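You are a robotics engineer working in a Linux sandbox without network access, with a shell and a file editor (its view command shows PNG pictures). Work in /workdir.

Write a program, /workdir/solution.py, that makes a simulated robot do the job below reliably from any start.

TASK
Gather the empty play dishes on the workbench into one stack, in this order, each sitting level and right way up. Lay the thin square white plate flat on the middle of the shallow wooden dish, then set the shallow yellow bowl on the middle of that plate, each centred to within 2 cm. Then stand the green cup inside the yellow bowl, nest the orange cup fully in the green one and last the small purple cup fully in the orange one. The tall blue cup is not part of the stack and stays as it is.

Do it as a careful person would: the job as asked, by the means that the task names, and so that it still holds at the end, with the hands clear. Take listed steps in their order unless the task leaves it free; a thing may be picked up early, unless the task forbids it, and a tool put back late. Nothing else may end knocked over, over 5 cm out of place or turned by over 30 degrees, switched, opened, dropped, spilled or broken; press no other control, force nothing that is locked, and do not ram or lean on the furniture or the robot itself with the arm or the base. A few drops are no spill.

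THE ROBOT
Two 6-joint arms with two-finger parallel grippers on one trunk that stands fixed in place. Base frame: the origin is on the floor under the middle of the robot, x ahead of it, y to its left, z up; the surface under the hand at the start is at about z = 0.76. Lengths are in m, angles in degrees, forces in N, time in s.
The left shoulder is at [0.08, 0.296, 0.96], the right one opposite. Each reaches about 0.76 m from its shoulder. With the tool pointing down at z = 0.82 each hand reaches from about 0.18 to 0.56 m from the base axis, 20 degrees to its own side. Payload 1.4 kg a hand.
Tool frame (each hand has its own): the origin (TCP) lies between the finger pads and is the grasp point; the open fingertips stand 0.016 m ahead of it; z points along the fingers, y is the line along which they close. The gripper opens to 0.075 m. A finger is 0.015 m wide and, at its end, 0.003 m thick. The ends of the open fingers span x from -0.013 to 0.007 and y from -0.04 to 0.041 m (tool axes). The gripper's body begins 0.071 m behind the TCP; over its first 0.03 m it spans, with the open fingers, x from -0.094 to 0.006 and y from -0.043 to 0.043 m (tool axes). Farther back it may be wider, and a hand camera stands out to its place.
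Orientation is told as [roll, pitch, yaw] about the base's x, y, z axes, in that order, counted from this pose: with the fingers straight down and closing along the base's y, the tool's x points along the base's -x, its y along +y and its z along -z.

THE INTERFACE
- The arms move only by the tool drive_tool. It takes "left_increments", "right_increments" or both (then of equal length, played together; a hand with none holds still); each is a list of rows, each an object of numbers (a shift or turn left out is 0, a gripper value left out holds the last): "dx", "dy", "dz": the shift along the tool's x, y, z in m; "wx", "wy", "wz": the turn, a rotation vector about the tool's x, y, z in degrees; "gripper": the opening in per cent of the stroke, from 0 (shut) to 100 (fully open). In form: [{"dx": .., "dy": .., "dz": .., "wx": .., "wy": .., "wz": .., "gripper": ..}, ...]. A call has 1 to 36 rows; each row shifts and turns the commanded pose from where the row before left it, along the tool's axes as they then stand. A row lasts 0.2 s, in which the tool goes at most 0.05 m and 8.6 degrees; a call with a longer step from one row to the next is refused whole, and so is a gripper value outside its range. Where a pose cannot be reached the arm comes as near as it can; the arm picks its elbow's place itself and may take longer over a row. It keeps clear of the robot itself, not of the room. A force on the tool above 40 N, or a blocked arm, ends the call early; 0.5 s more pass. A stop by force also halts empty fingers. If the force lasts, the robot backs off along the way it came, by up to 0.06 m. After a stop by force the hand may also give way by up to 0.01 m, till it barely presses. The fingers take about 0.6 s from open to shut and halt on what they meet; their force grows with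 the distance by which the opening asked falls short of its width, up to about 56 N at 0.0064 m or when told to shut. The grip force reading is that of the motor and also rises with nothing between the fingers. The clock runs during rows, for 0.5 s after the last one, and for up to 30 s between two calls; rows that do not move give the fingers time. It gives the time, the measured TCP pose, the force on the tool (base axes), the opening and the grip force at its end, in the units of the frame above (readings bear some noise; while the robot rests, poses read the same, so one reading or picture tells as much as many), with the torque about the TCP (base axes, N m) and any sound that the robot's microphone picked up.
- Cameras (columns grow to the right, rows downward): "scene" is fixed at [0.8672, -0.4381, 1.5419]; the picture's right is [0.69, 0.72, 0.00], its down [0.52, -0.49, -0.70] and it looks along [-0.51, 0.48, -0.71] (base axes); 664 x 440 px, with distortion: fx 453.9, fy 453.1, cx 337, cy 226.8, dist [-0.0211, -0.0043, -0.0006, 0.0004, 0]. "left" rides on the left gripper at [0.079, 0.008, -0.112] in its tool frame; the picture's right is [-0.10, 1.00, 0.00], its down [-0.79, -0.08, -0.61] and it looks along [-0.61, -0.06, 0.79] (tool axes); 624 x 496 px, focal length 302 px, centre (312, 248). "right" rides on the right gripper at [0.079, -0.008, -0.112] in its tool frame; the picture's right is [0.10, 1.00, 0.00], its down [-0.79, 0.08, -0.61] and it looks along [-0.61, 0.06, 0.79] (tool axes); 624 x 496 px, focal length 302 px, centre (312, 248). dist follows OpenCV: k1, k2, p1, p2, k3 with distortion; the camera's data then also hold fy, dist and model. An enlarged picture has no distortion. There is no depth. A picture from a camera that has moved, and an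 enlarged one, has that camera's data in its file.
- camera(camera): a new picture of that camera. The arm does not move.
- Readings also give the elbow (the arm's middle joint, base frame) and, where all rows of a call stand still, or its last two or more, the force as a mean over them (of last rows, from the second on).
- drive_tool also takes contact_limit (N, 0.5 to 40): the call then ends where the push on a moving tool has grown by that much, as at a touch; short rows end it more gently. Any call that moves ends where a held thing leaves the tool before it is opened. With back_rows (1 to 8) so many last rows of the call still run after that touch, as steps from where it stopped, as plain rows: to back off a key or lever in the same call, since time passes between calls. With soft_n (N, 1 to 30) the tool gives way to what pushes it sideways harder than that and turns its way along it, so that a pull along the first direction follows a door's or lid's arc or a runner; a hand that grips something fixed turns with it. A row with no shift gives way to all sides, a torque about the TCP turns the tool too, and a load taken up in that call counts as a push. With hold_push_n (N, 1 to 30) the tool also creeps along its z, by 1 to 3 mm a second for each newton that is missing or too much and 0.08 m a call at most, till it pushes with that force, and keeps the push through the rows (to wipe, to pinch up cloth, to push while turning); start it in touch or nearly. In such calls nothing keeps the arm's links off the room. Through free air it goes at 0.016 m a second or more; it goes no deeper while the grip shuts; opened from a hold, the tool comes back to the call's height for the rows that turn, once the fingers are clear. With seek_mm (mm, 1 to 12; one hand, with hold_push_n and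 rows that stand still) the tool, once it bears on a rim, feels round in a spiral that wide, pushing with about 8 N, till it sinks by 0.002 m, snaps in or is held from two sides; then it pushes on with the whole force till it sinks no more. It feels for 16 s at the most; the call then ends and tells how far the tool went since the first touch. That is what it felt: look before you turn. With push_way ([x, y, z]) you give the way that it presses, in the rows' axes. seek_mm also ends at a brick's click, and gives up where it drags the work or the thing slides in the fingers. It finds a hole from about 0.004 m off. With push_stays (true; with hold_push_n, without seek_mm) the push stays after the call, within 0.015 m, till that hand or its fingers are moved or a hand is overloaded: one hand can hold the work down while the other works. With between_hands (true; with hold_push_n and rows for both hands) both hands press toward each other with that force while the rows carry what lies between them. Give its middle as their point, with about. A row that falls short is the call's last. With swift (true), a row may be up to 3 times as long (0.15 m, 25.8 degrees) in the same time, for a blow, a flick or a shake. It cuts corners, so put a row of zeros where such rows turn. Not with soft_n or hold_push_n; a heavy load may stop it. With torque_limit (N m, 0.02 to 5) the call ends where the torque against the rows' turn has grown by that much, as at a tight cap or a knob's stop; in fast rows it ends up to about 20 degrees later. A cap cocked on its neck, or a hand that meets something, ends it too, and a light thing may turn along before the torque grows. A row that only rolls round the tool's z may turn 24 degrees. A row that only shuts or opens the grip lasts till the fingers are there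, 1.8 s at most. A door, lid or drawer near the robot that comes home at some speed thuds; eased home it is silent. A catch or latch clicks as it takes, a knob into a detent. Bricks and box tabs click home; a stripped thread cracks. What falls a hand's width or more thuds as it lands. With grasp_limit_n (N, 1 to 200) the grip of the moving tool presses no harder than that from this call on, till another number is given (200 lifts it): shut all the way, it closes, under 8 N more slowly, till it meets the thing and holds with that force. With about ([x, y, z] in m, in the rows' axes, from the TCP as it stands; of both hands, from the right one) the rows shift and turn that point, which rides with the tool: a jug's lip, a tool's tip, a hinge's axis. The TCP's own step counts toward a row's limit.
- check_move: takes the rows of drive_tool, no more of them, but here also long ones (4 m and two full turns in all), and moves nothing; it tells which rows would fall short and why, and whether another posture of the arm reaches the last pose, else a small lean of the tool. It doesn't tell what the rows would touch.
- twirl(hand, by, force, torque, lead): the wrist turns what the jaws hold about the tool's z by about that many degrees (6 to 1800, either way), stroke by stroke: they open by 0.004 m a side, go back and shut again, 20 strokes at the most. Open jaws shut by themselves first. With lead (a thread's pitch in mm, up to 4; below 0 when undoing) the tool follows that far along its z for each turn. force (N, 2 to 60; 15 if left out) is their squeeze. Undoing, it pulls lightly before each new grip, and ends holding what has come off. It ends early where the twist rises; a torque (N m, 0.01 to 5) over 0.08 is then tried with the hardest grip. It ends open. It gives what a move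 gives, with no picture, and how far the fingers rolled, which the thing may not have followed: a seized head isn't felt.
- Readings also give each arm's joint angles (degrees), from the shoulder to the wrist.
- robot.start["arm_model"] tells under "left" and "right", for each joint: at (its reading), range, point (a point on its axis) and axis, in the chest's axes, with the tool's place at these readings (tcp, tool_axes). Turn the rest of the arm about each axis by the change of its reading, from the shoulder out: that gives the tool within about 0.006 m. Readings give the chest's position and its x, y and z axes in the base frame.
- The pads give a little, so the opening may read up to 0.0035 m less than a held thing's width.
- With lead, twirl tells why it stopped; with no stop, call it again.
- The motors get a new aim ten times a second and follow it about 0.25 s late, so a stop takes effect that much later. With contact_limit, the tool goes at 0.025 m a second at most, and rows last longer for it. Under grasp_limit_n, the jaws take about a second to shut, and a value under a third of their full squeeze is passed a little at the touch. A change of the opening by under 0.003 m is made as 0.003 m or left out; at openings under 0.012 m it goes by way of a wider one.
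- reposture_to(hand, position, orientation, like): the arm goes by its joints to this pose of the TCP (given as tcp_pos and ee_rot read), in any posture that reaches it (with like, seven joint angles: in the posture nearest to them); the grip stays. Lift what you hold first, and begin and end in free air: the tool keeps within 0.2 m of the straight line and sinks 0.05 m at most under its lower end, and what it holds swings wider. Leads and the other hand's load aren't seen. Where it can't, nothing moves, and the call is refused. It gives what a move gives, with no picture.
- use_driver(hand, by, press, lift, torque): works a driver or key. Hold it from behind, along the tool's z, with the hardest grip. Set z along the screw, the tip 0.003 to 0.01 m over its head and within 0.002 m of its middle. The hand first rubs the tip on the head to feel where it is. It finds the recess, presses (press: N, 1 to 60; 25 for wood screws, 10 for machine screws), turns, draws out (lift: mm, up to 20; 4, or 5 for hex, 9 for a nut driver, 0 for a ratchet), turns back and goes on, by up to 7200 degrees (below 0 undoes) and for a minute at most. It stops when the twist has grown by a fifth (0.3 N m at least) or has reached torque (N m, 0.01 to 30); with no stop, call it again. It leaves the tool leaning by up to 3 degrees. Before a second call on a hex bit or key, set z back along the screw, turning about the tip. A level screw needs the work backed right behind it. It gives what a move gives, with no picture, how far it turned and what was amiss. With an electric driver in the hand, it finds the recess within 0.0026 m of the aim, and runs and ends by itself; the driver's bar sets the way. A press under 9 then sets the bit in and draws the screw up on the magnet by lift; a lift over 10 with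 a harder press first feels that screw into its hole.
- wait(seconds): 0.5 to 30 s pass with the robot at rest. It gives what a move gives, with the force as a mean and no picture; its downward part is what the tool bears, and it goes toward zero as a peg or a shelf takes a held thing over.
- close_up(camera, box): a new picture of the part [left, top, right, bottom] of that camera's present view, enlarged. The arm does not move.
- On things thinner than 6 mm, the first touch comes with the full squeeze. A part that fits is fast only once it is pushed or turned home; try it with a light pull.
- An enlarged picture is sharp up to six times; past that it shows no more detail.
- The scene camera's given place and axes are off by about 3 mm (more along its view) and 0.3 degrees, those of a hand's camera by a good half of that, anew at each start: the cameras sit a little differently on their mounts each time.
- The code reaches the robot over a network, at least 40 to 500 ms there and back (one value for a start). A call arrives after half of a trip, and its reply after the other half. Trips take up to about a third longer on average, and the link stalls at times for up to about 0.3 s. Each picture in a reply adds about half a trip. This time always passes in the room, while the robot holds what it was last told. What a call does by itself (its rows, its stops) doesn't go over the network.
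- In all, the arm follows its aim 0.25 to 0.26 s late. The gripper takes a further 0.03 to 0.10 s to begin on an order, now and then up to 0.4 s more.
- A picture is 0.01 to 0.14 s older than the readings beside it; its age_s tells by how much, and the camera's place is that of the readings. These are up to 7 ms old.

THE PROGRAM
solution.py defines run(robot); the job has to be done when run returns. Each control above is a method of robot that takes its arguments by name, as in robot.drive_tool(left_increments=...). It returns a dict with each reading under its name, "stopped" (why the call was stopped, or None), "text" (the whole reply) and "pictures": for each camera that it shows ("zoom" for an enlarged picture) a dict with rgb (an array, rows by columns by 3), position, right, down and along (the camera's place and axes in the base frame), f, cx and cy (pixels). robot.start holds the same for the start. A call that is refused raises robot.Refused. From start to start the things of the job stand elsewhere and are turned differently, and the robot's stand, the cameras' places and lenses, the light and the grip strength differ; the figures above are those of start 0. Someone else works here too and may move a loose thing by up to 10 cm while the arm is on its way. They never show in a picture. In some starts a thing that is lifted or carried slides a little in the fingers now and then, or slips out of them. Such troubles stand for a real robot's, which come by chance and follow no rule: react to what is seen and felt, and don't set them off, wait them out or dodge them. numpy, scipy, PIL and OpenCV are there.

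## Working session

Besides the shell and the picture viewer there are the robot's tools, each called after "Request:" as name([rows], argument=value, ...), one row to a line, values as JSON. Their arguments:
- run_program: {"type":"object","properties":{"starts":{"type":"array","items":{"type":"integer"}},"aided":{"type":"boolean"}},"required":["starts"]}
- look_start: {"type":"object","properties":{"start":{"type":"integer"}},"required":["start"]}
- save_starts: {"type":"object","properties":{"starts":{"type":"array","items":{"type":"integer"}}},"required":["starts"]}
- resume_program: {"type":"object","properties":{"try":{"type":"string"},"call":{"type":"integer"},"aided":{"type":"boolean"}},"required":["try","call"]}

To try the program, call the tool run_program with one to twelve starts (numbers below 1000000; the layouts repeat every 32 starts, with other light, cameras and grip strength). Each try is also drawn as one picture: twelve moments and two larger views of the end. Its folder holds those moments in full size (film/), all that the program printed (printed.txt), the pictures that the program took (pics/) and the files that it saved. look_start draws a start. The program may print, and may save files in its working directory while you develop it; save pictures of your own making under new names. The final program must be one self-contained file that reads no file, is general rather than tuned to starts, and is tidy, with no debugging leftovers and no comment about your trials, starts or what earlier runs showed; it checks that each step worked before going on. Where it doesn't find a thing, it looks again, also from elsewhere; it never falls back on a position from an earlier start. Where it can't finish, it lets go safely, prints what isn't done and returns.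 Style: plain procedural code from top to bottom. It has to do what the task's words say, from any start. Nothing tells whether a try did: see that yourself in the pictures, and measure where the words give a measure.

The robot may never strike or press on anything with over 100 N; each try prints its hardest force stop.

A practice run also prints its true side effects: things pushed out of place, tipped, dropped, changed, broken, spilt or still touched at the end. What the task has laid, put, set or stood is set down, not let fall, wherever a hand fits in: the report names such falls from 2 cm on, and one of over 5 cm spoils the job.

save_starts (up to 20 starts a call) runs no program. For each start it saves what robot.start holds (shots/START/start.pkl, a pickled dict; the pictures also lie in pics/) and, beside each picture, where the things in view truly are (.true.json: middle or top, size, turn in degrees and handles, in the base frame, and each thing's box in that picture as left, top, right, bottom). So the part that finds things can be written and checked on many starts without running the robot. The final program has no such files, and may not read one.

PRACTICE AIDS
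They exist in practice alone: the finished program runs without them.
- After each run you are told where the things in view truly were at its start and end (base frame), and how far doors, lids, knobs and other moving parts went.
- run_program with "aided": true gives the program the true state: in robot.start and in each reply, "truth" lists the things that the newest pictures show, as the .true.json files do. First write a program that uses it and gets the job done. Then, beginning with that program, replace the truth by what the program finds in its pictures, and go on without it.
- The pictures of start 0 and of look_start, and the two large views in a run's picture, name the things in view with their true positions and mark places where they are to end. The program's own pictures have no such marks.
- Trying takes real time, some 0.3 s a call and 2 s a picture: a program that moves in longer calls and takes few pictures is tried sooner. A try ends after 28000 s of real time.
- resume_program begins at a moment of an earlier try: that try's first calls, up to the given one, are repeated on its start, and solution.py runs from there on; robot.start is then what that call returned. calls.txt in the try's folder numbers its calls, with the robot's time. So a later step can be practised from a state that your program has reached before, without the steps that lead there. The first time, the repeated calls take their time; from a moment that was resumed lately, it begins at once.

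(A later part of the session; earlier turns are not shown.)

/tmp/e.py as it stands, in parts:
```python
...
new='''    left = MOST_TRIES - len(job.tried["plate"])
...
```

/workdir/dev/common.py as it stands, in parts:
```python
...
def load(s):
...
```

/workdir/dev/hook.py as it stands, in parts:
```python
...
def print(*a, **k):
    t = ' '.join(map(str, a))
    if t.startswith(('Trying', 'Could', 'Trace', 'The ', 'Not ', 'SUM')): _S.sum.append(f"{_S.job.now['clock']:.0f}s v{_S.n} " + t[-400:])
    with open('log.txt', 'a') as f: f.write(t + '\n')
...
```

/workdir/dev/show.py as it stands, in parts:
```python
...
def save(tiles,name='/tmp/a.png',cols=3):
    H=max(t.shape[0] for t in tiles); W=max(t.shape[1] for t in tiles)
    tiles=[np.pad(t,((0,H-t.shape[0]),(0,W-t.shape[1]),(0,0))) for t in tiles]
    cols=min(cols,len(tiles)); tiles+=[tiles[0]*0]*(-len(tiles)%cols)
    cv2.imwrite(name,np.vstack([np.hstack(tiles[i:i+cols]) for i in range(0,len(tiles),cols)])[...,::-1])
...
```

View /tmp/ends.png

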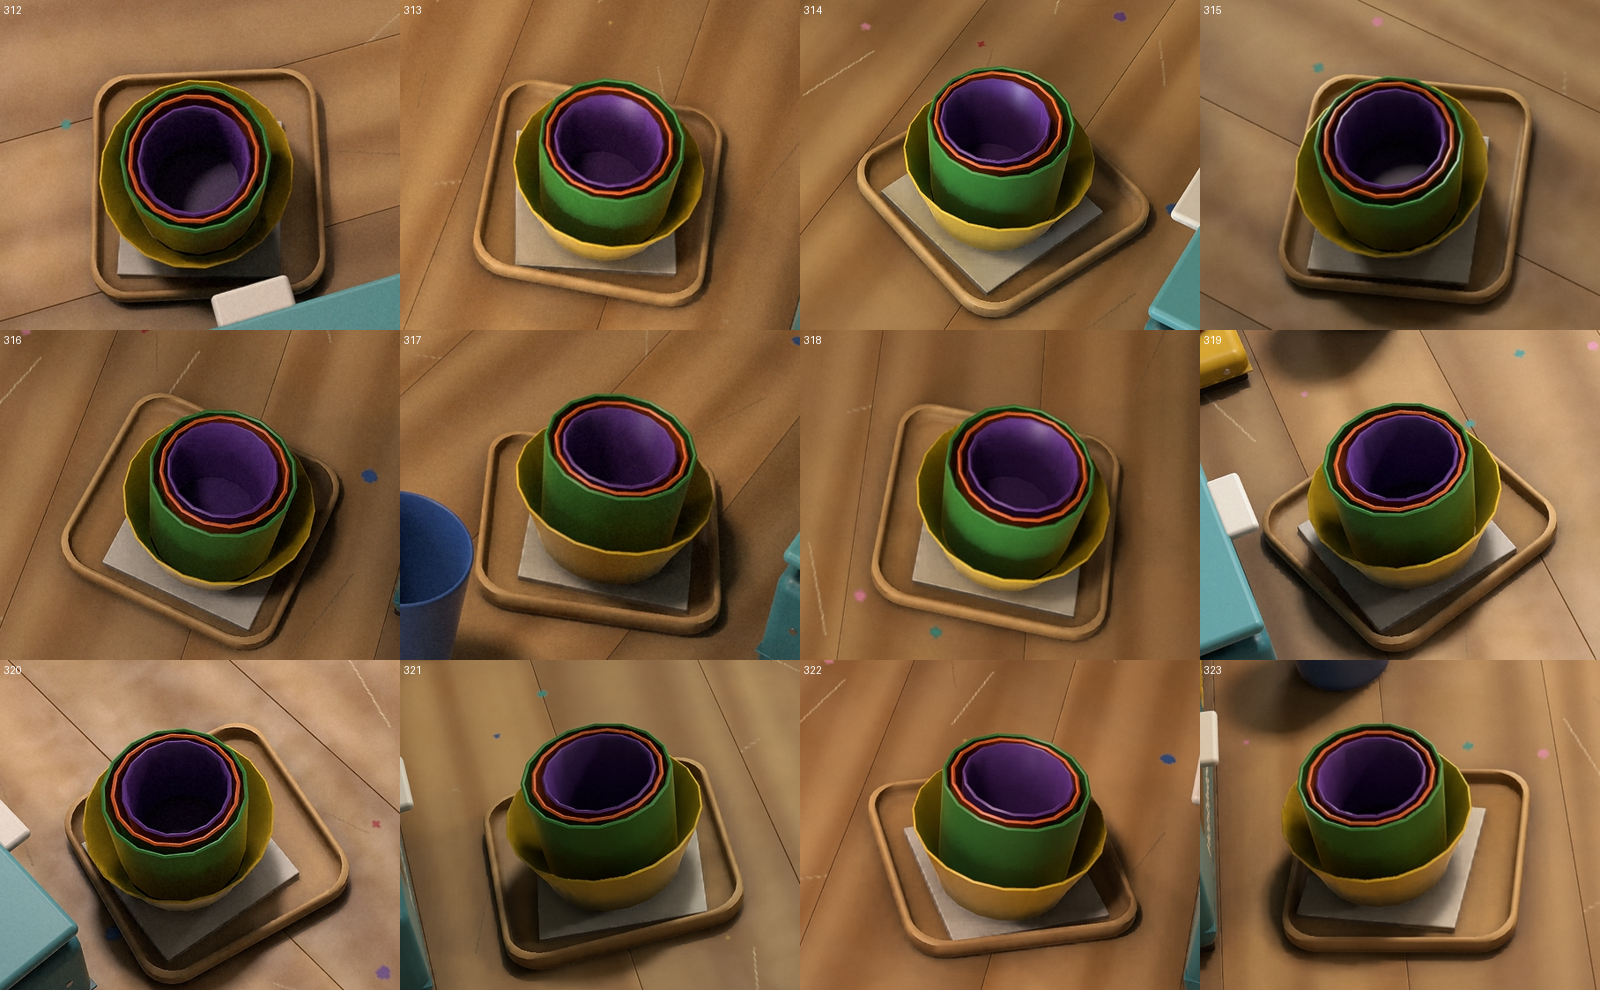

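Request:
run_program(starts=[324,325,326,327,328,329,330,331,332,333])

```text
start 324: the program ran to its end; ended at 392 s after 230 calls; force stops 0; side effects: none; picture: runs/066_start324/film.png
truly, at the start (base frame, m): art tile middle [0.55, -0.25, 0.862], turned 90.0 degrees; coin dish middle [0.572, -0.088, 0.766], turned 13.0 degrees; bubble trough middle [0.613, 0.167, 0.781], turned 9.0 degrees; big nesting cup middle [0.464, 0.353, 0.79], turned 98.0 degrees; bubble cup top [0.613, 0.167, 0.764], turned 9.0 degrees; middle nesting cup middle [0.411, -0.099, 0.788], turned -75.0 degrees; small nesting cup middle [0.391, 0.126, 0.786], turned 161.0 degrees; nest cup top [0.411, -0.099, 0.764], turned -75.0 degrees; plastic cup middle [0.55, -0.25, 0.81], turned 90.0 degrees; rechargeable cell middle [0.647, -0.345, 0.791], turned -90.0 degrees
truly, at the end (base frame, m): art tile middle [0.579, -0.091, 0.766], turned 105.0 degrees; coin dish middle [0.572, -0.088, 0.766], turned 13.0 degrees; bubble trough middle [0.579, -0.096, 0.789], turned -35.0 degrees; big nesting cup middle [0.579, -0.096, 0.807], turned -116.0 degrees; bubble cup top [0.579, -0.096, 0.772], turned -35.0 degrees; middle nesting cup middle [0.579, -0.095, 0.809], turned -3.0 degrees; nest cup top [0.579, -0.096, 0.781], turned -116.0 degrees; small nesting cup middle [0.579, -0.095, 0.811], turned 136.0 degrees; nest cup top [0.579, -0.096, 0.785], turned -3.0 degrees
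truly, parts that move: disc polisher lid turns from 0 (shut) to 100 (open) degrees: -0 at the start, -0 to -0 on the way, -0 at the end; counting coin bank reset button slides from 0 (shut) to 3 (open) mm: -0 at the start, -0 to -0 on the way, -0 at the end; disc polisher crank turns from 0 (shut) to 360 (open) degrees: 0 at the start, 0 to 0 on the way, 0 at the end; cell tester contact flap turns from 0 (shut) to 115 (open) degrees: -0 at the start, -0 to -0 on the way, -0 at the end; cell tester test button slides from 0 (shut) to 3 (open) mm: -0 at the start, -0 to -0 on the way, -0 at the end; orange bench drawer slides from 0 (shut) to 400 (open) mm: 0 at the start, 0 to 0 on the way, 0 at the end; coin bank drawer slides from 0 (shut) to 85 (open) mm: 0 at the start, 0 to 0 on the way, 0 at the end; toy safe number button slides from 0 (shut) to 3 (open) mm: -0 at the start, -0 to -0 on the way, -0 at the end
The stack is complete.

start 325: the program ran to its end; ended at 333 s after 194 calls; force stops 0; side effects: none; picture: runs/066_start325/film.png
truly, at the start (base frame, m): art tile middle [0.6, -0.25, 0.862], turned 90.0 degrees; coin dish middle [0.552, 0.117, 0.766], turned 8.0 degrees; bubble trough middle [0.565, 0.394, 0.781], turned -78.0 degrees; big nesting cup middle [0.433, 0.398, 0.79], turned -66.0 degrees; bubble cup top [0.565, 0.394, 0.764], turned -78.0 degrees; middle nesting cup middle [0.412, 0.178, 0.788], turned 12.0 degrees; small nesting cup middle [0.489, 0.279, 0.786], turned 23.0 degrees; nest cup top [0.412, 0.178, 0.764], turned 12.0 degrees; plastic cup middle [0.6, -0.25, 0.81], turned 90.0 degrees
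truly, at the end (base frame, m): art tile middle [0.556, 0.114, 0.766], turned -166.0 degrees; coin dish middle [0.552, 0.117, 0.766], turned 8.0 degrees; bubble trough middle [0.56, 0.114, 0.789], turned -119.0 degrees; big nesting cup middle [0.561, 0.115, 0.807], turned -18.0 degrees; bubble cup top [0.56, 0.114, 0.772], turned -119.0 degrees; middle nesting cup middle [0.561, 0.115, 0.809], turned 93.0 degrees; nest cup top [0.56, 0.114, 0.78], turned -18.0 degrees; small nesting cup middle [0.561, 0.117, 0.811], turned 67.0 degrees; nest cup top [0.56, 0.115, 0.784], turned 93.0 degrees
truly, parts that move: cell tester test button slides from 0 (shut) to 3 (open) mm: -0 at the start, -0 to -0 on the way, -0 at the end; cell tester contact flap turns from 0 (shut) to 115 (open) degrees: -0 at the start, -0 to -0 on the way, -0 at the end; disc polisher crank turns from 0 (shut) to 360 (open) degrees: 0 at the start, 0 to 0 on the way, 0 at the end; disc polisher lid turns from 0 (shut) to 100 (open) degrees: -0 at the start, -0 to -0 on the way, -0 at the end; orange bench drawer slides from 0 (shut) to 400 (open) mm: 0 at the start, 0 to 0 on the way, 0 at the end; circuit board contact flap turns from 0 (shut) to 115 (open) degrees: -0 at the start, -0 to -0 on the way, -0 at the end; toy safe number button slides from 0 (shut) to 3 (open) mm: -0 at the start, -0 to -0 on the way, -0 at the end; counting coin bank reset button slides from 0 (shut) to 3 (open) mm: -0 at the start, -0 to -0 on the way, -0 at the end
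The stack is complete.

start 326: the program ran to its end; ended at 418 s after 215 calls; force stops 0; side effects: none; picture: runs/066_start326/film.png
truly, at the start (base frame, m): art tile middle [0.6, -0.3, 0.862], turned 90.0 degrees; coin dish middle [0.562, 0.05, 0.766], turned 113.0 degrees; bubble trough middle [0.592, 0.337, 0.781], turned -159.0 degrees; big nesting cup middle [0.465, 0.34, 0.79], turned 88.0 degrees; bubble cup top [0.592, 0.337, 0.764], turned -159.0 degrees; middle nesting cup middle [0.416, 0.054, 0.788], turned 160.0 degrees; small nesting cup middle [0.428, 0.251, 0.786], turned 13.0 degrees; nest cup top [0.416, 0.054, 0.764], turned 160.0 degrees; plastic cup middle [0.6, -0.3, 0.81], turned 90.0 degrees
truly, at the end (base frame, m): art tile middle [0.565, 0.056, 0.766], turned -151.0 degrees; coin dish middle [0.562, 0.05, 0.766], turned 113.0 degrees; bubble trough middle [0.568, 0.051, 0.789], turned 121.0 degrees; big nesting cup middle [0.568, 0.05, 0.807], turned 125.0 degrees; bubble cup top [0.568, 0.051, 0.772], turned 121.0 degrees; middle nesting cup middle [0.567, 0.05, 0.809], turned -141.0 degrees; nest cup top [0.569, 0.051, 0.78], turned 125.0 degrees; small nesting cup middle [0.566, 0.05, 0.81], turned 105.0 degrees; nest cup top [0.568, 0.05, 0.784], turned -141.0 degrees
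truly, parts that move: cell tester test button slides from 0 (shut) to 3 (open) mm: -0 at the start, -0 to -0 on the way, -0 at the end; cell tester contact flap turns from 0 (shut) to 115 (open) degrees: -0 at the start, -0 to -0 on the way, -0 at the end; disc polisher crank turns from 0 (shut) to 360 (open) degrees: 0 at the start, 0 to 0 on the way, 0 at the end; disc polisher lid turns from 0 (shut) to 100 (open) degrees: -0 at the start, -0 to -0 on the way, -0 at the end; orange bench drawer slides from 0 (shut) to 400 (open) mm: 0 at the start, 0 to 0 on the way, 0 at the end; circuit board contact flap turns from 0 (shut) to 115 (open) degrees: -0 at the start, -0 to -0 on the way, -0 at the end; toy safe number button slides from 0 (shut) to 3 (open) mm: -0 at the start, -0 to -0 on the way, -0 at the end; counting coin bank reset button slides from 0 (shut) to 3 (open) mm: -0 at the start, -0 to -0 on the way, -0 at the end
Trying again: the orange is not where it was.
Trying again: the green is not where it was.
The stack is complete.

start 327: the program ran to its end; ended at 493 s after 225 calls; force stops 1, the hardest at 40 N; side effects: nest cup tipped; picture: runs/066_start327/film.png
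truly, at the start (base frame, m): art tile middle [0.5, -0.25, 0.862], turned 90.0 degrees; coin dish middle [0.46, -0.084, 0.766], turned 90.0 degrees; bubble trough middle [0.479, 0.067, 0.781], turned -67.0 degrees; big nesting cup middle [0.331, 0.151, 0.79], turned 25.0 degrees; bubble cup top [0.479, 0.067, 0.764], turned -67.0 degrees; middle nesting cup middle [0.315, -0.09, 0.788], turned 138.0 degrees; nest cup top [0.331, 0.151, 0.764], turned 25.0 degrees; small nesting cup middle [0.317, 0.033, 0.786], turned 2.0 degrees; nest cup top [0.315, -0.09, 0.764], turned 138.0 degrees; plastic cup middle [0.5, -0.25, 0.81], turned 90.0 degrees; game disc middle [0.64, 0.066, 0.791], turned -90.0 degrees; rechargeable cell middle [0.597, -0.345, 0.791], turned -90.0 degrees; disc stand middle [0.64, 0.066, 0.778], turned 90.0 degrees; circuit board contact flap middle [0.66, -0.452, 0.83], turned to -0.0 degrees (shut 0.0, open 115.0)
truly, at the end (base frame, m): art tile middle [0.457, -0.082, 0.766], turned 81.0 degrees; coin dish middle [0.46, -0.083, 0.766], turned 90.0 degrees; bubble trough middle [0.458, -0.087, 0.789], turned -58.0 degrees; big nesting cup middle [0.459, -0.087, 0.807], turned -50.0 degrees; bubble cup top [0.458, -0.087, 0.772], turned -58.0 degrees; middle nesting cup middle [0.281, -0.928, 0.792], turned 96.0 degrees; nest cup top [0.458, -0.087, 0.781], turned -50.0 degrees; small nesting cup middle [0.317, 0.033, 0.786], turned 2.0 degrees; nest cup top [0.305, -0.929, 0.791], turned 96.0 degrees; plastic cup middle [0.5, -0.25, 0.81], turned 90.0 degrees
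truly, parts that move: circuit board contact flap turns from 0 (shut) to 115 (open) degrees: -0 at the start, -0 to -0 on the way, -0 at the end; cell tester test button slides from 0 (shut) to 3 (open) mm: -0 at the start, -0 to -0 on the way, -0 at the end; disc polisher crank turns from 0 (shut) to 360 (open) degrees: 0 at the start, 0 to 0 on the way, 0 at the end; cell tester contact flap turns from 0 (shut) to 115 (open) degrees: -0 at the start, -0 to -0 on the way, -0 at the end; disc polisher lid turns from 0 (shut) to 100 (open) degrees: -0 at the start, -0 to -0 on the way, -0 at the end; orange bench drawer slides from 0 (shut) to 400 (open) mm: 0 at the start, 0 to 0 on the way, 0 at the end; counting coin bank reset button slides from 0 (shut) to 3 (open) mm: -0 at the start, -0 to -0 on the way, -0 at the end
Trying again: the right arm was stopped: stopped in row 3 (right hand): the force on the tool passed its limit at 40 N (the readings are from after the stop); the commanded pose is now the measured one.
Trying again: the orange is not found.
Trying again: the orange is not where it was.
Trying again: the orange is not found.
Trying again: the orange is not found.
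Trying again: the orange is not found.
Trying again: the orange is not found.
Not done: the orange is not in the stack; the purple is not in the stack.

start 328: the program ran to its end; ended at 407 s after 189 calls; force stops 0; side effects: none; picture: runs/066_start328/film.png
truly, at the start (base frame, m): art tile middle [0.6, -0.2, 0.862], turned 90.0 degrees; coin dish middle [0.534, 0.059, 0.766], turned 13.0 degrees; bubble trough middle [0.598, 0.389, 0.781], turned -162.0 degrees; big nesting cup middle [0.442, 0.508, 0.79], turned -49.0 degrees; bubble cup top [0.598, 0.389, 0.764], turned -162.0 degrees; middle nesting cup middle [0.452, 0.352, 0.788], turned -173.0 degrees; nest cup top [0.442, 0.508, 0.764], turned -49.0 degrees; small nesting cup middle [0.543, 0.273, 0.786], turned 90.0 degrees; nest cup top [0.452, 0.352, 0.764], turned -173.0 degrees; plastic cup middle [0.6, -0.2, 0.81], turned 90.0 degrees; cell tester test button middle [0.71, -0.2, 0.789], slid to -0.0 (shut 0.0, open 0.003); rechargeable cell middle [0.739, -0.295, 0.791], turned -90.0 degrees; cell rack middle [0.76, -0.295, 0.769], turned -90.0 degrees; cell tester middle [0.75, -0.2, 0.798], turned -90.0 degrees; rechargeable cell middle [0.781, -0.295, 0.791], turned -90.0 degrees; cell tester contact flap middle [0.79, -0.2, 0.84], turned to -0.0 degrees (shut 0.0, open 115.0)
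truly, at the end (base frame, m): art tile middle [0.539, 0.048, 0.766], turned 107.0 degrees; coin dish middle [0.534, 0.059, 0.766], turned 13.0 degrees; bubble trough middle [0.545, 0.049, 0.789], turned 162.0 degrees; big nesting cup middle [0.545, 0.05, 0.806], turned -57.0 degrees; bubble cup top [0.545, 0.049, 0.772], turned 162.0 degrees; middle nesting cup middle [0.546, 0.051, 0.808], turned 101.0 degrees; nest cup top [0.545, 0.048, 0.78], turned -57.0 degrees; small nesting cup middle [0.545, 0.052, 0.81], turned 20.0 degrees; nest cup top [0.546, 0.049, 0.784], turned 101.0 degrees
truly, parts that move: cell tester test button slides from 0 (shut) to 3 (open) mm: -0 at the start, -0 to -0 on the way, -0 at the end; cell tester contact flap turns from 0 (shut) to 115 (open) degrees: -0 at the start, -0 to -0 on the way, -0 at the end; disc polisher lid turns from 0 (shut) to 100 (open) degrees: -0 at the start, -0 to -0 on the way, -0 at the end; disc polisher crank turns from 0 (shut) to 360 (open) degrees: 0 at the start, 0 to 0 on the way, 0 at the end; circuit board contact flap turns from 0 (shut) to 115 (open) degrees: -0 at the start, -0 to -0 on the way, -0 at the end; orange bench drawer slides from 0 (shut) to 400 (open) mm: 0 at the start, 0 to 0 on the way, 0 at the end; toy safe door turns from 0 (shut) to 110 (open) degrees: 0 at the start, 0 to 0 on the way, 0 at the end; yellow bench drawer slides from 0 (shut) to 400 (open) mm: 0 at the start, 0 to 0 on the way, 0 at the end
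Trying again: the purple is not where it was.
The stack is complete.

start 329: the program ran to its end; ended at 396 s after 197 calls; force stops 0; side effects: none; picture: runs/066_start329/film.png
truly, at the start (base frame, m): art tile middle [0.55, -0.25, 0.862], turned 90.0 degrees; coin dish middle [0.53, -0.009, 0.766], turned 162.0 degrees; bubble trough middle [0.554, 0.225, 0.781], turned 170.0 degrees; big nesting cup middle [0.428, 0.395, 0.79], turned -7.0 degrees; bubble cup top [0.554, 0.225, 0.764], turned 170.0 degrees; middle nesting cup middle [0.392, 0.166, 0.788], turned 35.0 degrees; nest cup top [0.428, 0.395, 0.764], turned -7.0 degrees; small nesting cup middle [0.367, 0.296, 0.786], turned -4.0 degrees; nest cup top [0.392, 0.166, 0.764], turned 35.0 degrees; plastic cup middle [0.55, -0.25, 0.81], turned 90.0 degrees; rechargeable cell middle [0.647, -0.345, 0.791], turned -90.0 degrees; game disc middle [0.69, 0.276, 0.791], turned -90.0 degrees; disc polisher lid middle [0.706, 0.096, 0.849], turned to -0.0 degrees (shut 0.0, open 100.0); disc stand middle [0.69, 0.276, 0.778], turned 90.0 degrees
truly, at the end (base frame, m): art tile middle [0.541, -0.013, 0.766], turned 67.0 degrees; coin dish middle [0.53, -0.009, 0.766], turned 162.0 degrees; bubble trough middle [0.55, -0.015, 0.789], turned 138.0 degrees; big nesting cup middle [0.55, -0.015, 0.807], turned 28.0 degrees; bubble cup top [0.55, -0.015, 0.772], turned 138.0 degrees; middle nesting cup middle [0.549, -0.014, 0.809], turned 9.0 degrees; nest cup top [0.55, -0.015, 0.781], turned 28.0 degrees; small nesting cup middle [0.548, -0.015, 0.811], turned 51.0 degrees; nest cup top [0.549, -0.014, 0.785], turned 9.0 degrees
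truly, parts that move: disc polisher lid turns from 0 (shut) to 100 (open) degrees: -0 at the start, -0 to -0 on the way, -0 at the end; disc polisher crank turns from 0 (shut) to 360 (open) degrees: 0 at the start, 0 to 0 on the way, 0 at the end; counting coin bank reset button slides from 0 (shut) to 3 (open) mm: -0 at the start, -0 to -0 on the way, -0 at the end; toy safe number button slides from 0 (shut) to 3 (open) mm: -0 at the start, -0 to -0 on the way, -0 at the end; cell tester test button slides from 0 (shut) to 3 (open) mm: -0 at the start, -0 to -0 on the way, -0 at the end; cell tester contact flap turns from 0 (shut) to 115 (open) degrees: -0 at the start, -0 to -0 on the way, -0 at the end; orange bench drawer slides from 0 (shut) to 400 (open) mm: 0 at the start, 0 to 0 on the way, 0 at the end; circuit board contact flap turns from 0 (shut) to 115 (open) degrees: -0 at the start, -0 to -0 on the way, -0 at the end
Trying again: the bowl is not where it was.
The stack is complete.

start 330: the program ran to its end; ended at 384 s after 186 calls; force stops 0; side effects: none; picture: runs/066_start330/film.png
truly, at the start (base frame, m): art tile middle [0.55, -0.25, 0.862], turned 90.0 degrees; coin dish middle [0.519, -0.071, 0.766], turned -67.0 degrees; bubble trough middle [0.55, 0.11, 0.781], turned 90.0 degrees; big nesting cup middle [0.48, 0.234, 0.79], turned -80.0 degrees; bubble cup top [0.55, 0.11, 0.764], turned 90.0 degrees; middle nesting cup middle [0.357, -0.028, 0.788], turned 82.0 degrees; small nesting cup middle [0.374, 0.08, 0.786], turned -99.0 degrees; nest cup top [0.357, -0.028, 0.764], turned 82.0 degrees; plastic cup middle [0.55, -0.25, 0.81], turned 90.0 degrees
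truly, at the end (base frame, m): art tile middle [0.521, -0.082, 0.766], turned 118.0 degrees; coin dish middle [0.519, -0.071, 0.766], turned -67.0 degrees; bubble trough middle [0.524, -0.085, 0.789], turned 59.0 degrees; big nesting cup middle [0.524, -0.085, 0.807], turned -66.0 degrees; middle nesting cup middle [0.525, -0.083, 0.809], turned 109.0 degrees; nest cup top [0.524, -0.086, 0.781], turned -66.0 degrees; small nesting cup middle [0.524, -0.082, 0.81], turned -96.0 degrees; nest cup top [0.525, -0.084, 0.784], turned 109.0 degrees
truly, parts that move: disc polisher lid turns from 0 (shut) to 100 (open) degrees: -0 at the start, -0 to -0 on the way, -0 at the end; counting coin bank reset button slides from 0 (shut) to 3 (open) mm: -0 at the start, -0 to -0 on the way, -0 at the end; disc polisher crank turns from 0 (shut) to 360 (open) degrees: 0 at the start, 0 to 0 on the way, 0 at the end; cell tester contact flap turns from 0 (shut) to 115 (open) degrees: -0 at the start, -0 to -0 on the way, -0 at the end; cell tester test button slides from 0 (shut) to 3 (open) mm: -0 at the start, -0 to -0 on the way, -0 at the end; orange bench drawer slides from 0 (shut) to 400 (open) mm: 0 at the start, 0 to 0 on the way, 0 at the end
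The stack is complete.

start 331: the program ran to its end; ended at 414 s after 198 calls; force stops 0; side effects: none; picture: runs/066_start331/film.png
truly, at the start (base frame, m): art tile middle [0.55, -0.25, 0.862], turned 90.0 degrees; coin dish middle [0.506, 0.174, 0.766], turned -94.0 degrees; bubble trough middle [0.549, 0.31, 0.781], turned -177.0 degrees; big nesting cup middle [0.409, 0.329, 0.79], turned -169.0 degrees; bubble cup top [0.549, 0.31, 0.764], turned -177.0 degrees; middle nesting cup middle [0.372, 0.087, 0.788], turned 46.0 degrees; nest cup top [0.409, 0.329, 0.764], turned -169.0 degrees; small nesting cup middle [0.376, 0.229, 0.786], turned 152.0 degrees; nest cup top [0.372, 0.087, 0.764], turned 46.0 degrees; plastic cup middle [0.55, -0.25, 0.81], turned 90.0 degrees; rechargeable cell middle [0.647, -0.345, 0.791], turned -90.0 degrees; cell tester test button middle [0.66, -0.25, 0.789], slid to -0.0 (shut 0.0, open 0.003); rechargeable cell middle [0.689, -0.345, 0.791], turned -90.0 degrees
truly, at the end (base frame, m): art tile middle [0.516, 0.174, 0.766], turned -178.0 degrees; coin dish middle [0.506, 0.174, 0.766], turned -94.0 degrees; bubble trough middle [0.51, 0.175, 0.789], turned 178.0 degrees; big nesting cup middle [0.511, 0.176, 0.807], turned 107.0 degrees; middle nesting cup middle [0.511, 0.176, 0.809], turned 83.0 degrees; small nesting cup middle [0.511, 0.176, 0.811], turned -16.0 degrees
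truly, parts that move: cell tester test button slides from 0 (shut) to 3 (open) mm: -0 at the start, -0 to -0 on the way, -0 at the end; disc polisher lid turns from 0 (shut) to 100 (open) degrees: -0 at the start, -0 to -0 on the way, -0 at the end; disc polisher crank turns from 0 (shut) to 360 (open) degrees: 0 at the start, 0 to 0 on the way, 0 at the end; counting coin bank reset button slides from 0 (shut) to 3 (open) mm: -0 at the start, -0 to -0 on the way, -0 at the end; toy safe number button slides from 0 (shut) to 3 (open) mm: -0 at the start, -0 to -0 on the way, -0 at the end; cell tester contact flap turns from 0 (shut) to 115 (open) degrees: -0 at the start, -0 to -0 on the way, -0 at the end; orange bench drawer slides from 0 (shut) to 400 (open) mm: 0 at the start, 0 to 0 on the way, 0 at the end
The stack is complete.

start 332: the program ran to its end; ended at 331 s after 184 calls; force stops 0; side effects: none; picture: runs/066_start332/film.png
truly, at the start (base frame, m): art tile middle [0.6, -0.25, 0.862], turned 90.0 degrees; coin dish middle [0.566, 0.007, 0.766], turned -121.0 degrees; bubble trough middle [0.593, 0.246, 0.781], turned -121.0 degrees; big nesting cup middle [0.511, 0.403, 0.79], turned 104.0 degrees; bubble cup top [0.593, 0.246, 0.764], turned -121.0 degrees; middle nesting cup middle [0.421, 0.08, 0.788], turned -4.0 degrees; nest cup top [0.511, 0.403, 0.764], turned 104.0 degrees; small nesting cup middle [0.422, 0.179, 0.786], turned 133.0 degrees; plastic cup middle [0.6, -0.25, 0.81], turned 90.0 degrees
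truly, at the end (base frame, m): art tile middle [0.565, 0.015, 0.766], turned 48.0 degrees; coin dish middle [0.566, 0.007, 0.766], turned -121.0 degrees; bubble trough middle [0.568, 0.013, 0.789], turned -136.0 degrees; big nesting cup middle [0.568, 0.013, 0.807], turned 104.0 degrees; bubble cup top [0.568, 0.013, 0.772], turned -136.0 degrees; middle nesting cup middle [0.569, 0.013, 0.809], turned -62.0 degrees; nest cup top [0.568, 0.012, 0.78], turned 104.0 degrees; small nesting cup middle [0.569, 0.015, 0.811], turned 41.0 degrees; nest cup top [0.569, 0.013, 0.784], turned -62.0 degrees
truly, parts that move: cell tester test button slides from 0 (shut) to 3 (open) mm: -0 at the start, -0 to -0 on the way, -0 at the end; circuit board contact flap turns from 0 (shut) to 115 (open) degrees: -0 at the start, -0 to -0 on the way, -0 at the end; cell tester contact flap turns from 0 (shut) to 115 (open) degrees: -0 at the start, -0 to -0 on the way, -0 at the end; disc polisher lid turns from 0 (shut) to 100 (open) degrees: -0 at the start, -0 to -0 on the way, -0 at the end; disc polisher crank turns from 0 (shut) to 360 (open) degrees: 0 at the start, 0 to 0 on the way, 0 at the end; orange bench drawer slides from 0 (shut) to 400 (open) mm: 0 at the start, 0 to 0 on the way, 0 at the end; toy safe number button slides from 0 (shut) to 3 (open) mm: -0 at the start, -0 to -0 on the way, -0 at the end; toy safe door turns from 0 (shut) to 110 (open) degrees: 0 at the start, 0 to 0 on the way, 0 at the end
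The stack is complete.

start 333: the program ran to its end; ended at 478 s after 247 calls; force stops 0; side effects: none; picture: runs/066_start333/film.png
truly, at the start (base frame, m): art tile middle [0.6, -0.3, 0.862], turned 90.0 degrees; coin dish middle [0.595, -0.114, 0.766], turned 1.0 degrees; bubble trough middle [0.6, 0.189, 0.781], turned 90.0 degrees; big nesting cup middle [0.499, 0.367, 0.79], turned 66.0 degrees; bubble cup top [0.6, 0.189, 0.764], turned 90.0 degrees; middle nesting cup middle [0.427, -0.051, 0.788], turned -120.0 degrees; nest cup top [0.499, 0.367, 0.764], turned 66.0 degrees; small nesting cup middle [0.5, 0.075, 0.786], turned 51.0 degrees; nest cup top [0.427, -0.051, 0.764], turned -120.0 degrees; plastic cup middle [0.6, -0.3, 0.81], turned 90.0 degrees
truly, at the end (base frame, m): art tile middle [0.602, -0.111, 0.766], turned -166.0 degrees; coin dish middle [0.595, -0.114, 0.766], turned 1.0 degrees; bubble trough middle [0.601, -0.111, 0.789], turned 51.0 degrees; big nesting cup middle [0.601, -0.111, 0.807], turned -26.0 degrees; bubble cup top [0.601, -0.111, 0.772], turned 51.0 degrees; middle nesting cup middle [0.601, -0.11, 0.809], turned -66.0 degrees; nest cup top [0.601, -0.112, 0.781], turned -26.0 degrees; small nesting cup middle [0.601, -0.11, 0.811], turned 27.0 degrees; nest cup top [0.601, -0.111, 0.785], turned -66.0 degrees
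truly, parts that move: cell tester test button slides from 0 (shut) to 3 (open) mm: -0 at the start, -0 to -0 on the way, -0 at the end; disc polisher crank turns from 0 (shut) to 360 (open) degrees: 0 at the start, 0 to 0 on the way, 0 at the end; cell tester contact flap turns from 0 (shut) to 115 (open) degrees: -0 at the start, -0 to -0 on the way, -0 at the end; disc polisher lid turns from 0 (shut) to 100 (open) degrees: -0 at the start, -0 to -0 on the way, -0 at the end; orange bench drawer slides from 0 (shut) to 400 (open) mm: 0 at the start, 0 to 0 on the way, 0 at the end; toy safe number button slides from 0 (shut) to 3 (open) mm: -0 at the start, -0 to -0 on the way, -0 at the end
The stack is complete.
```

View /workdir/runs/066_start327/film.png

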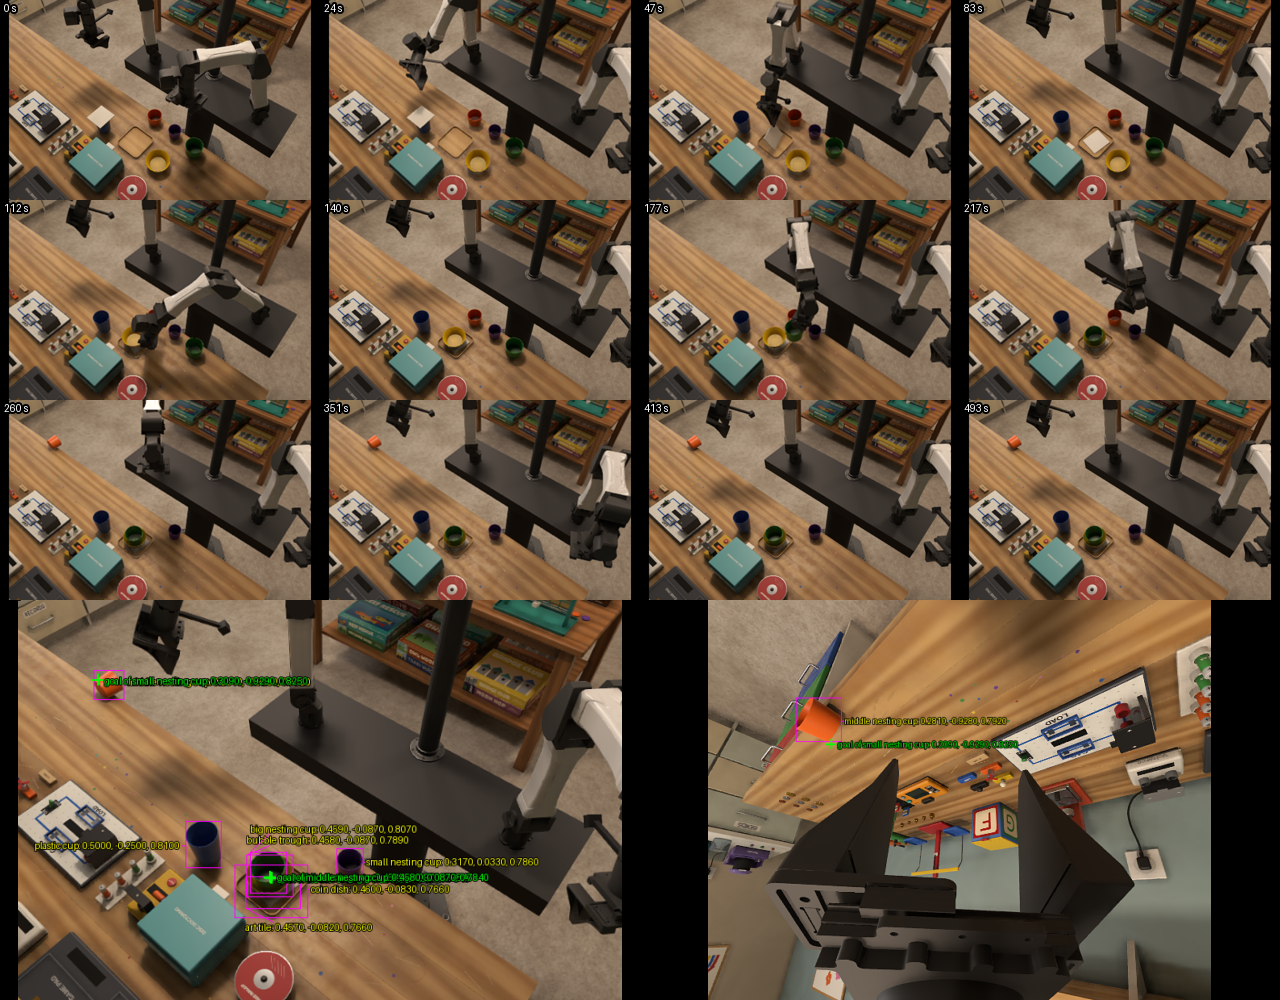

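```bash
cd /workdir/runs/066_start327; wc -l calls.txt; sed -n 95,165p calls.txt | cut -c1-200; ls pics | grep png | tr '\n' ' '
```

```text
225 calls.txt
95 162.7 s drive_tool
96 163.7 s drive_tool
97 164.8 s drive_tool
98 167.0 s drive_tool
99 168.7 s drive_tool
100 168.8 s camera
101 176.6 s drive_tool
102 176.7 s camera
103 181.1 s drive_tool
104 181.2 s camera
105 182.9 s drive_tool
106 183.0 s camera
107 185.3 s drive_tool
108 185.4 s camera
109 187.5 s drive_tool
110 187.7 s camera
111 189.6 s drive_tool
112 190.6 s drive_tool
113 192.3 s drive_tool
114 194.1 s drive_tool
115 202.0 s drive_tool
116 203.8 s drive_tool
117 203.9 s camera
118 204.1 s close_up
119 214.1 s drive_tool
120 214.2 s camera
121 216.7 s drive_tool
122 216.8 s camera
123 218.8 s drive_tool
124 218.9 s camera
125 220.4 s drive_tool
126 222.2 s drive_tool
127 229.9 s drive_tool
128 230.0 s camera
129 230.2 s close_up
130 239.3 s drive_tool
131 239.5 s camera
132 243.4 s drive_tool
133 243.5 s camera
134 248.6 s drive_tool
135 248.7 s camera
136 252.5 s drive_tool
137 259.9 s drive_tool
138 260.1 s camera
139 264.0 s drive_tool
140 264.1 s camera
141 267.9 s drive_tool
142 268.1 s camera
143 271.0 s drive_tool
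144 271.1 s camera
145 271.4 s close_up
146 280.2 s drive_tool
147 280.3 s camera
148 284.1 s drive_tool
149 284.2 s camera
150 289.2 s drive_tool
151 289.3 s camera
152 293.1 s drive_tool
153 300.0 s drive_tool
154 300.1 s camera
155 308.7 s drive_tool
156 316.8 s drive_tool
157 318.4 s drive_tool
158 318.5 s camera
159 322.2 s drive_tool
160 330.0 s drive_tool
161 332.3 s drive_tool
162 332.4 s camera
163 332.6 s close_up
164 341.8 s drive_tool
165 341.9 s camera
000_left.png 000_right.png 000_scene.png 004_scene.png 005_zoom.png 006_zoom.png 007_zoom.png 008_zoom.png 009_zoom.png 010_zoom.png 011_zoom.png 012_zoom.png 013_zoom.png 015_zoom.png 018_right.png 020_right.png 023_right.png 026_right.png 032_zoom.png 038_zoom.png 045_zoom.png 064_scene.png 065_zoom.png 068_left.png 070_left.png 072_left.png 076_left.png 079_left.png 081_left.png 084_left.png 102_scene.png 103_zoom.png 107_right.png 109_right.png 113_right.png 122_right.png 125_right.png 127_right.png 129_right.png 131_right.png 134_right.png 142_scene.png 143_zoom.png 145_right.png 148_right.png 150_right.png 155_scene.png 156_zoom.png 158_left.png 161_left.png 163_left.png 167_right.png 169_right.png 171_right.png 173_scene.png 174_zoom.png 176_left.png 178_left.png 181_left.png 184_right.png 189_left.png 194_scene.png 195_zoom.png 197_left.png 199_left.png 202_left.png 205_right.png 207_right.png 210_right.png 212_scene.png 213_zoom.png 215_left.png 217_left.png 219_left.png 223_right.png 225_right.png 227_right.png 229_scene.png 230_zoom.png 232_left.png 234_left.png 236_left.png 240_right.png 242_right.png 244_right.png 246_scene.png 247_zoom.png 249_left.png 251_left.png 253_left.png 257_right.png 259_right.png 261_right.png 
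```

```bash
cd /workdir/runs/066_start327; python3 - <<'EOF'
from PIL import Image
import json
fs=['143_zoom','145_right','148_right','150_right','155_scene','142_scene']
im=Image.new('RGB',(3*624,2*496))
for i,f in enumerate(fs):
    a=Image.open(f'pics/{f}.png').convert('RGB'); a.thumbnail((624,496)); im.paste(a,((i%3)*624,(i//3)*496))
    j=json.load(open(f'pics/{f}.json')); print(f,{k:j[k] for k in j if k in('position','along','age_s')})
im.save('/tmp/a.png')
EOF
```

```text
143_zoom {'position': [0.8583, 0.406, 1.8605], 'along': [-0.4693, -0.3876, -0.7934], 'age_s': 0.022}
145_right {'position': [0.2888, -0.1381, 1.0179], 'along': [-0.1062, 0.4135, -0.9043], 'age_s': 0.024}
148_right {'position': [0.295, -0.1548, 0.9798], 'along': [-0.095, 0.4125, -0.906], 'age_s': 0.047}
150_right {'position': [0.2944, -0.1557, 0.9496], 'along': [-0.0846, 0.4111, -0.9076], 'age_s': 0.04}
155_scene {'position': [0.8583, 0.406, 1.8605], 'along': [-0.4693, -0.3876, -0.7934], 'age_s': 0.022}
142_scene {'position': [0.8583, 0.406, 1.8605], 'along': [-0.4693, -0.3876, -0.7934], 'age_s': 0.044}
```

View /tmp/a.png

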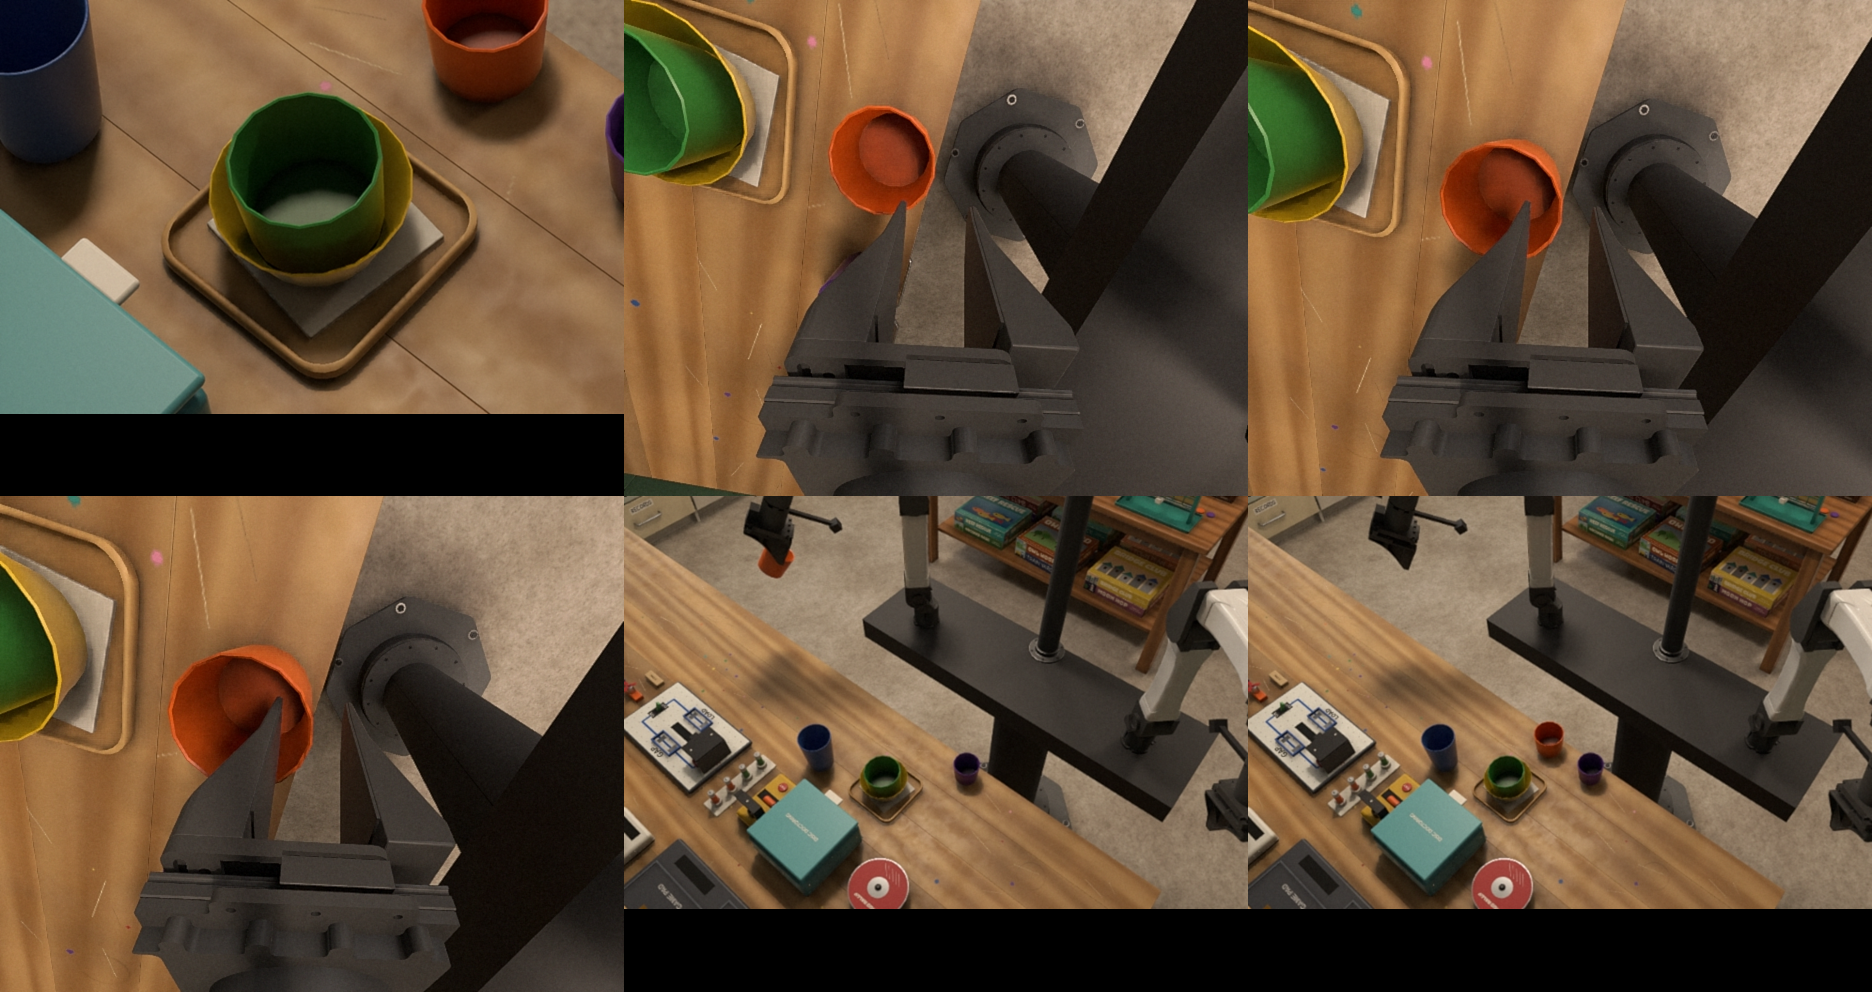

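```bash
cd /workdir; cat > solution.py <<'EOF'
def show(r):
    print({k: r[k] for k in r if k.startswith('right_') or k in ('clock', 'stopped')})
def run(robot):
    show(robot.start)
    show(robot.wait(seconds=0.5))
    rows = [{"gripper": 100 * o / 0.075} for o in (0.02, 0.012, 0.0, 0.0)] + [{"dx": 0.0}]
    r = robot.drive_tool(right_increments=rows, grasp_limit_n=200)
    show(r)
    robot.camera(camera="right")
    robot.camera(camera="scene")
    show(robot.wait(seconds=1))
    r = robot.drive_tool(right_increments=rows[2:], grasp_limit_n=200)
    show(r)
    robot.camera(camera="right")
EOF
```

```text
(no output)
```

Request:
resume_program(try="066_start327", call=124, aided=true)

```text
start 327: the program ran to its end; ended at 225 s after 7 calls; force stops 0; side effects: nest cup is still touched; picture: runs/067_start327/film.png
truly, at the start (base frame, m): art tile middle [0.5, -0.25, 0.862], turned 90.0 degrees; coin dish middle [0.46, -0.084, 0.766], turned 90.0 degrees; bubble trough middle [0.479, 0.067, 0.781], turned -67.0 degrees; big nesting cup middle [0.331, 0.151, 0.79], turned 25.0 degrees; bubble cup top [0.479, 0.067, 0.764], turned -67.0 degrees; middle nesting cup middle [0.315, -0.09, 0.788], turned 138.0 degrees; nest cup top [0.331, 0.151, 0.764], turned 25.0 degrees; small nesting cup middle [0.317, 0.033, 0.786], turned 2.0 degrees; nest cup top [0.315, -0.09, 0.764], turned 138.0 degrees; plastic cup middle [0.5, -0.25, 0.81], turned 90.0 degrees; game disc middle [0.64, 0.066, 0.791], turned -90.0 degrees; rechargeable cell middle [0.597, -0.345, 0.791], turned -90.0 degrees; disc stand middle [0.64, 0.066, 0.778], turned 90.0 degrees; circuit board contact flap middle [0.66, -0.452, 0.83], turned to -0.0 degrees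 (shut 0.0, open 115.0)
truly, at the end (base frame, m): art tile middle [0.457, -0.082, 0.766], turned 81.0 degrees; coin dish middle [0.46, -0.083, 0.766], turned 90.0 degrees; bubble trough middle [0.458, -0.087, 0.789], turned -58.0 degrees; big nesting cup middle [0.459, -0.087, 0.807], turned -50.0 degrees; bubble cup top [0.458, -0.087, 0.772], turned -58.0 degrees; middle nesting cup middle [0.313, -0.093, 0.788], turned 136.0 degrees; nest cup top [0.458, -0.087, 0.781], turned -50.0 degrees; small nesting cup middle [0.317, 0.033, 0.786], turned 2.0 degrees; nest cup top [0.313, -0.093, 0.764], turned 136.0 degrees; plastic cup middle [0.5, -0.25, 0.81], turned 90.0 degrees; cell tester test button middle [0.61, -0.25, 0.789], slid to -0.0 (shut 0.0, open 0.003); disc polisher lid middle [0.656, -0.114, 0.849], turned to -0.0 degrees (shut 0.0, open 100.0); disc polisher middle [0.66, -0.114, 0.801], turned -90.0 degrees; disc polisher crank middle [0.66, -0.214, 0.822], turned to 0.0 degrees (shut 0.0, open 360.0); game disc middle [0.64, 0.066, 0.791], turned -90.0 degrees; rechargeable cell middle [0.597, -0.345, 0.791], turned -90.0 degrees
truly, parts that move: circuit board contact flap turns from 0 (shut) to 115 (open) degrees: -0 at the start, -0 to -0 on the way, -0 at the end; cell tester test button slides from 0 (shut) to 3 (open) mm: -0 at the start, -0 to -0 on the way, -0 at the end; disc polisher crank turns from 0 (shut) to 360 (open) degrees: 0 at the start, 0 to 0 on the way, 0 at the end; cell tester contact flap turns from 0 (shut) to 115 (open) degrees: -0 at the start, -0 to -0 on the way, -0 at the end; disc polisher lid turns from 0 (shut) to 100 (open) degrees: -0 at the start, -0 to -0 on the way, -0 at the end; orange bench drawer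 slides from 0 (shut) to 400 (open) mm: 0 at the start, 0 to 0 on the way, 0 at the end
{'stopped': None, 'clock': 218.9, 'right_tcp_pos': [0.2844, -0.1043, 0.8223], 'right_ee_rot': [-3.7, 12.7, 100.4], 'right_contact_force': [-0.7, 0.2, 1.3], 'right_ft_torque': [0.01, 0.07, -0.01], 'right_opening': 0.0302, 'right_gripper_force': 0.1, 'right_joint angles': [53.8, 27.1, 0.0, 112.4, 46.6, 101.7, -46.4], 'right_elbow': [0.143, -0.1872, 1.1949]}
{'stopped': None, 'clock': 220.1, 'right_tcp_pos': [0.2843, -0.1044, 0.8223], 'right_ee_rot': [-3.7, 12.7, 100.4], 'right_contact_force': [-0.3, 0.4, 1.2], 'right_mean force': [-0.27, 0.24, 1.4], 'right_ft_torque': [0.01, 0.06, -0.03], 'right_opening': 0.0302, 'right_gripper_force': 0.0, 'right_joint angles': [53.7, 27.1, 0.0, 112.4, 46.6, 101.8, -46.4], 'right_elbow': [0.143, -0.1872, 1.1949]}
{'stopped': None, 'clock': 221.8, 'right_tcp_pos': [0.2843, -0.1054, 0.8205], 'right_ee_rot': [-3.6, 13.0, 100.4], 'right_contact_force': [-0.4, 0.6, 1.7], 'right_mean force': [-0.95, -0.07, 1.39], 'right_ft_torque': [0.02, 0.03, -0.02], 'right_opening': 0.0055, 'right_gripper_force': 56.0, 'right_joint angles': [53.7, 27.3, 0.0, 112.5, 46.5, 101.9, -46.5], 'right_elbow': [0.144, -0.1859, 1.1948]}
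{'stopped': None, 'clock': 223.8, 'right_tcp_pos': [0.2843, -0.1054, 0.8205], 'right_ee_rot': [-3.6, 13.0, 100.4], 'right_contact_force': [-1.3, 0.5, 1.4], 'right_mean force': [-0.31, 0.4, 1.49], 'right_ft_torque': [0.0, 0.04, -0.02], 'right_opening': 0.0055, 'right_gripper_force': 56.4, 'right_joint angles': [53.7, 27.3, 0.0, 112.5, 46.5, 101.9, -46.5], 'right_elbow': [0.144, -0.1859, 1.1948]}
{'stopped': None, 'clock': 225.1, 'right_tcp_pos': [0.2843, -0.1054, 0.8205], 'right_ee_rot': [-3.6, 13.0, 100.4], 'right_contact_force': [-0.1, 0.1, 1.5], 'right_mean force': [-0.45, 0.45, 1.71], 'right_ft_torque': [0.03, 0.06, -0.01], 'right_opening': 0.0055, 'right_gripper_force': 55.5, 'right_joint angles': [53.7, 27.3, 0.0, 112.5, 46.5, 101.9, -46.5], 'right_elbow': [0.144, -0.1859, 1.1948]}
```

```bash
cd /workdir; cat > solution.py <<'EOF'
def show(r):
    print({k: r[k] for k in r if k.startswith('right_') or k in ('clock', 'stopped')})
def run(robot):
    show(robot.start)
    print(robot.start['text'][:600])
    show(robot.wait(seconds=0.5))
    robot.camera(camera="right")
EOF
```

```text
(no output)
```

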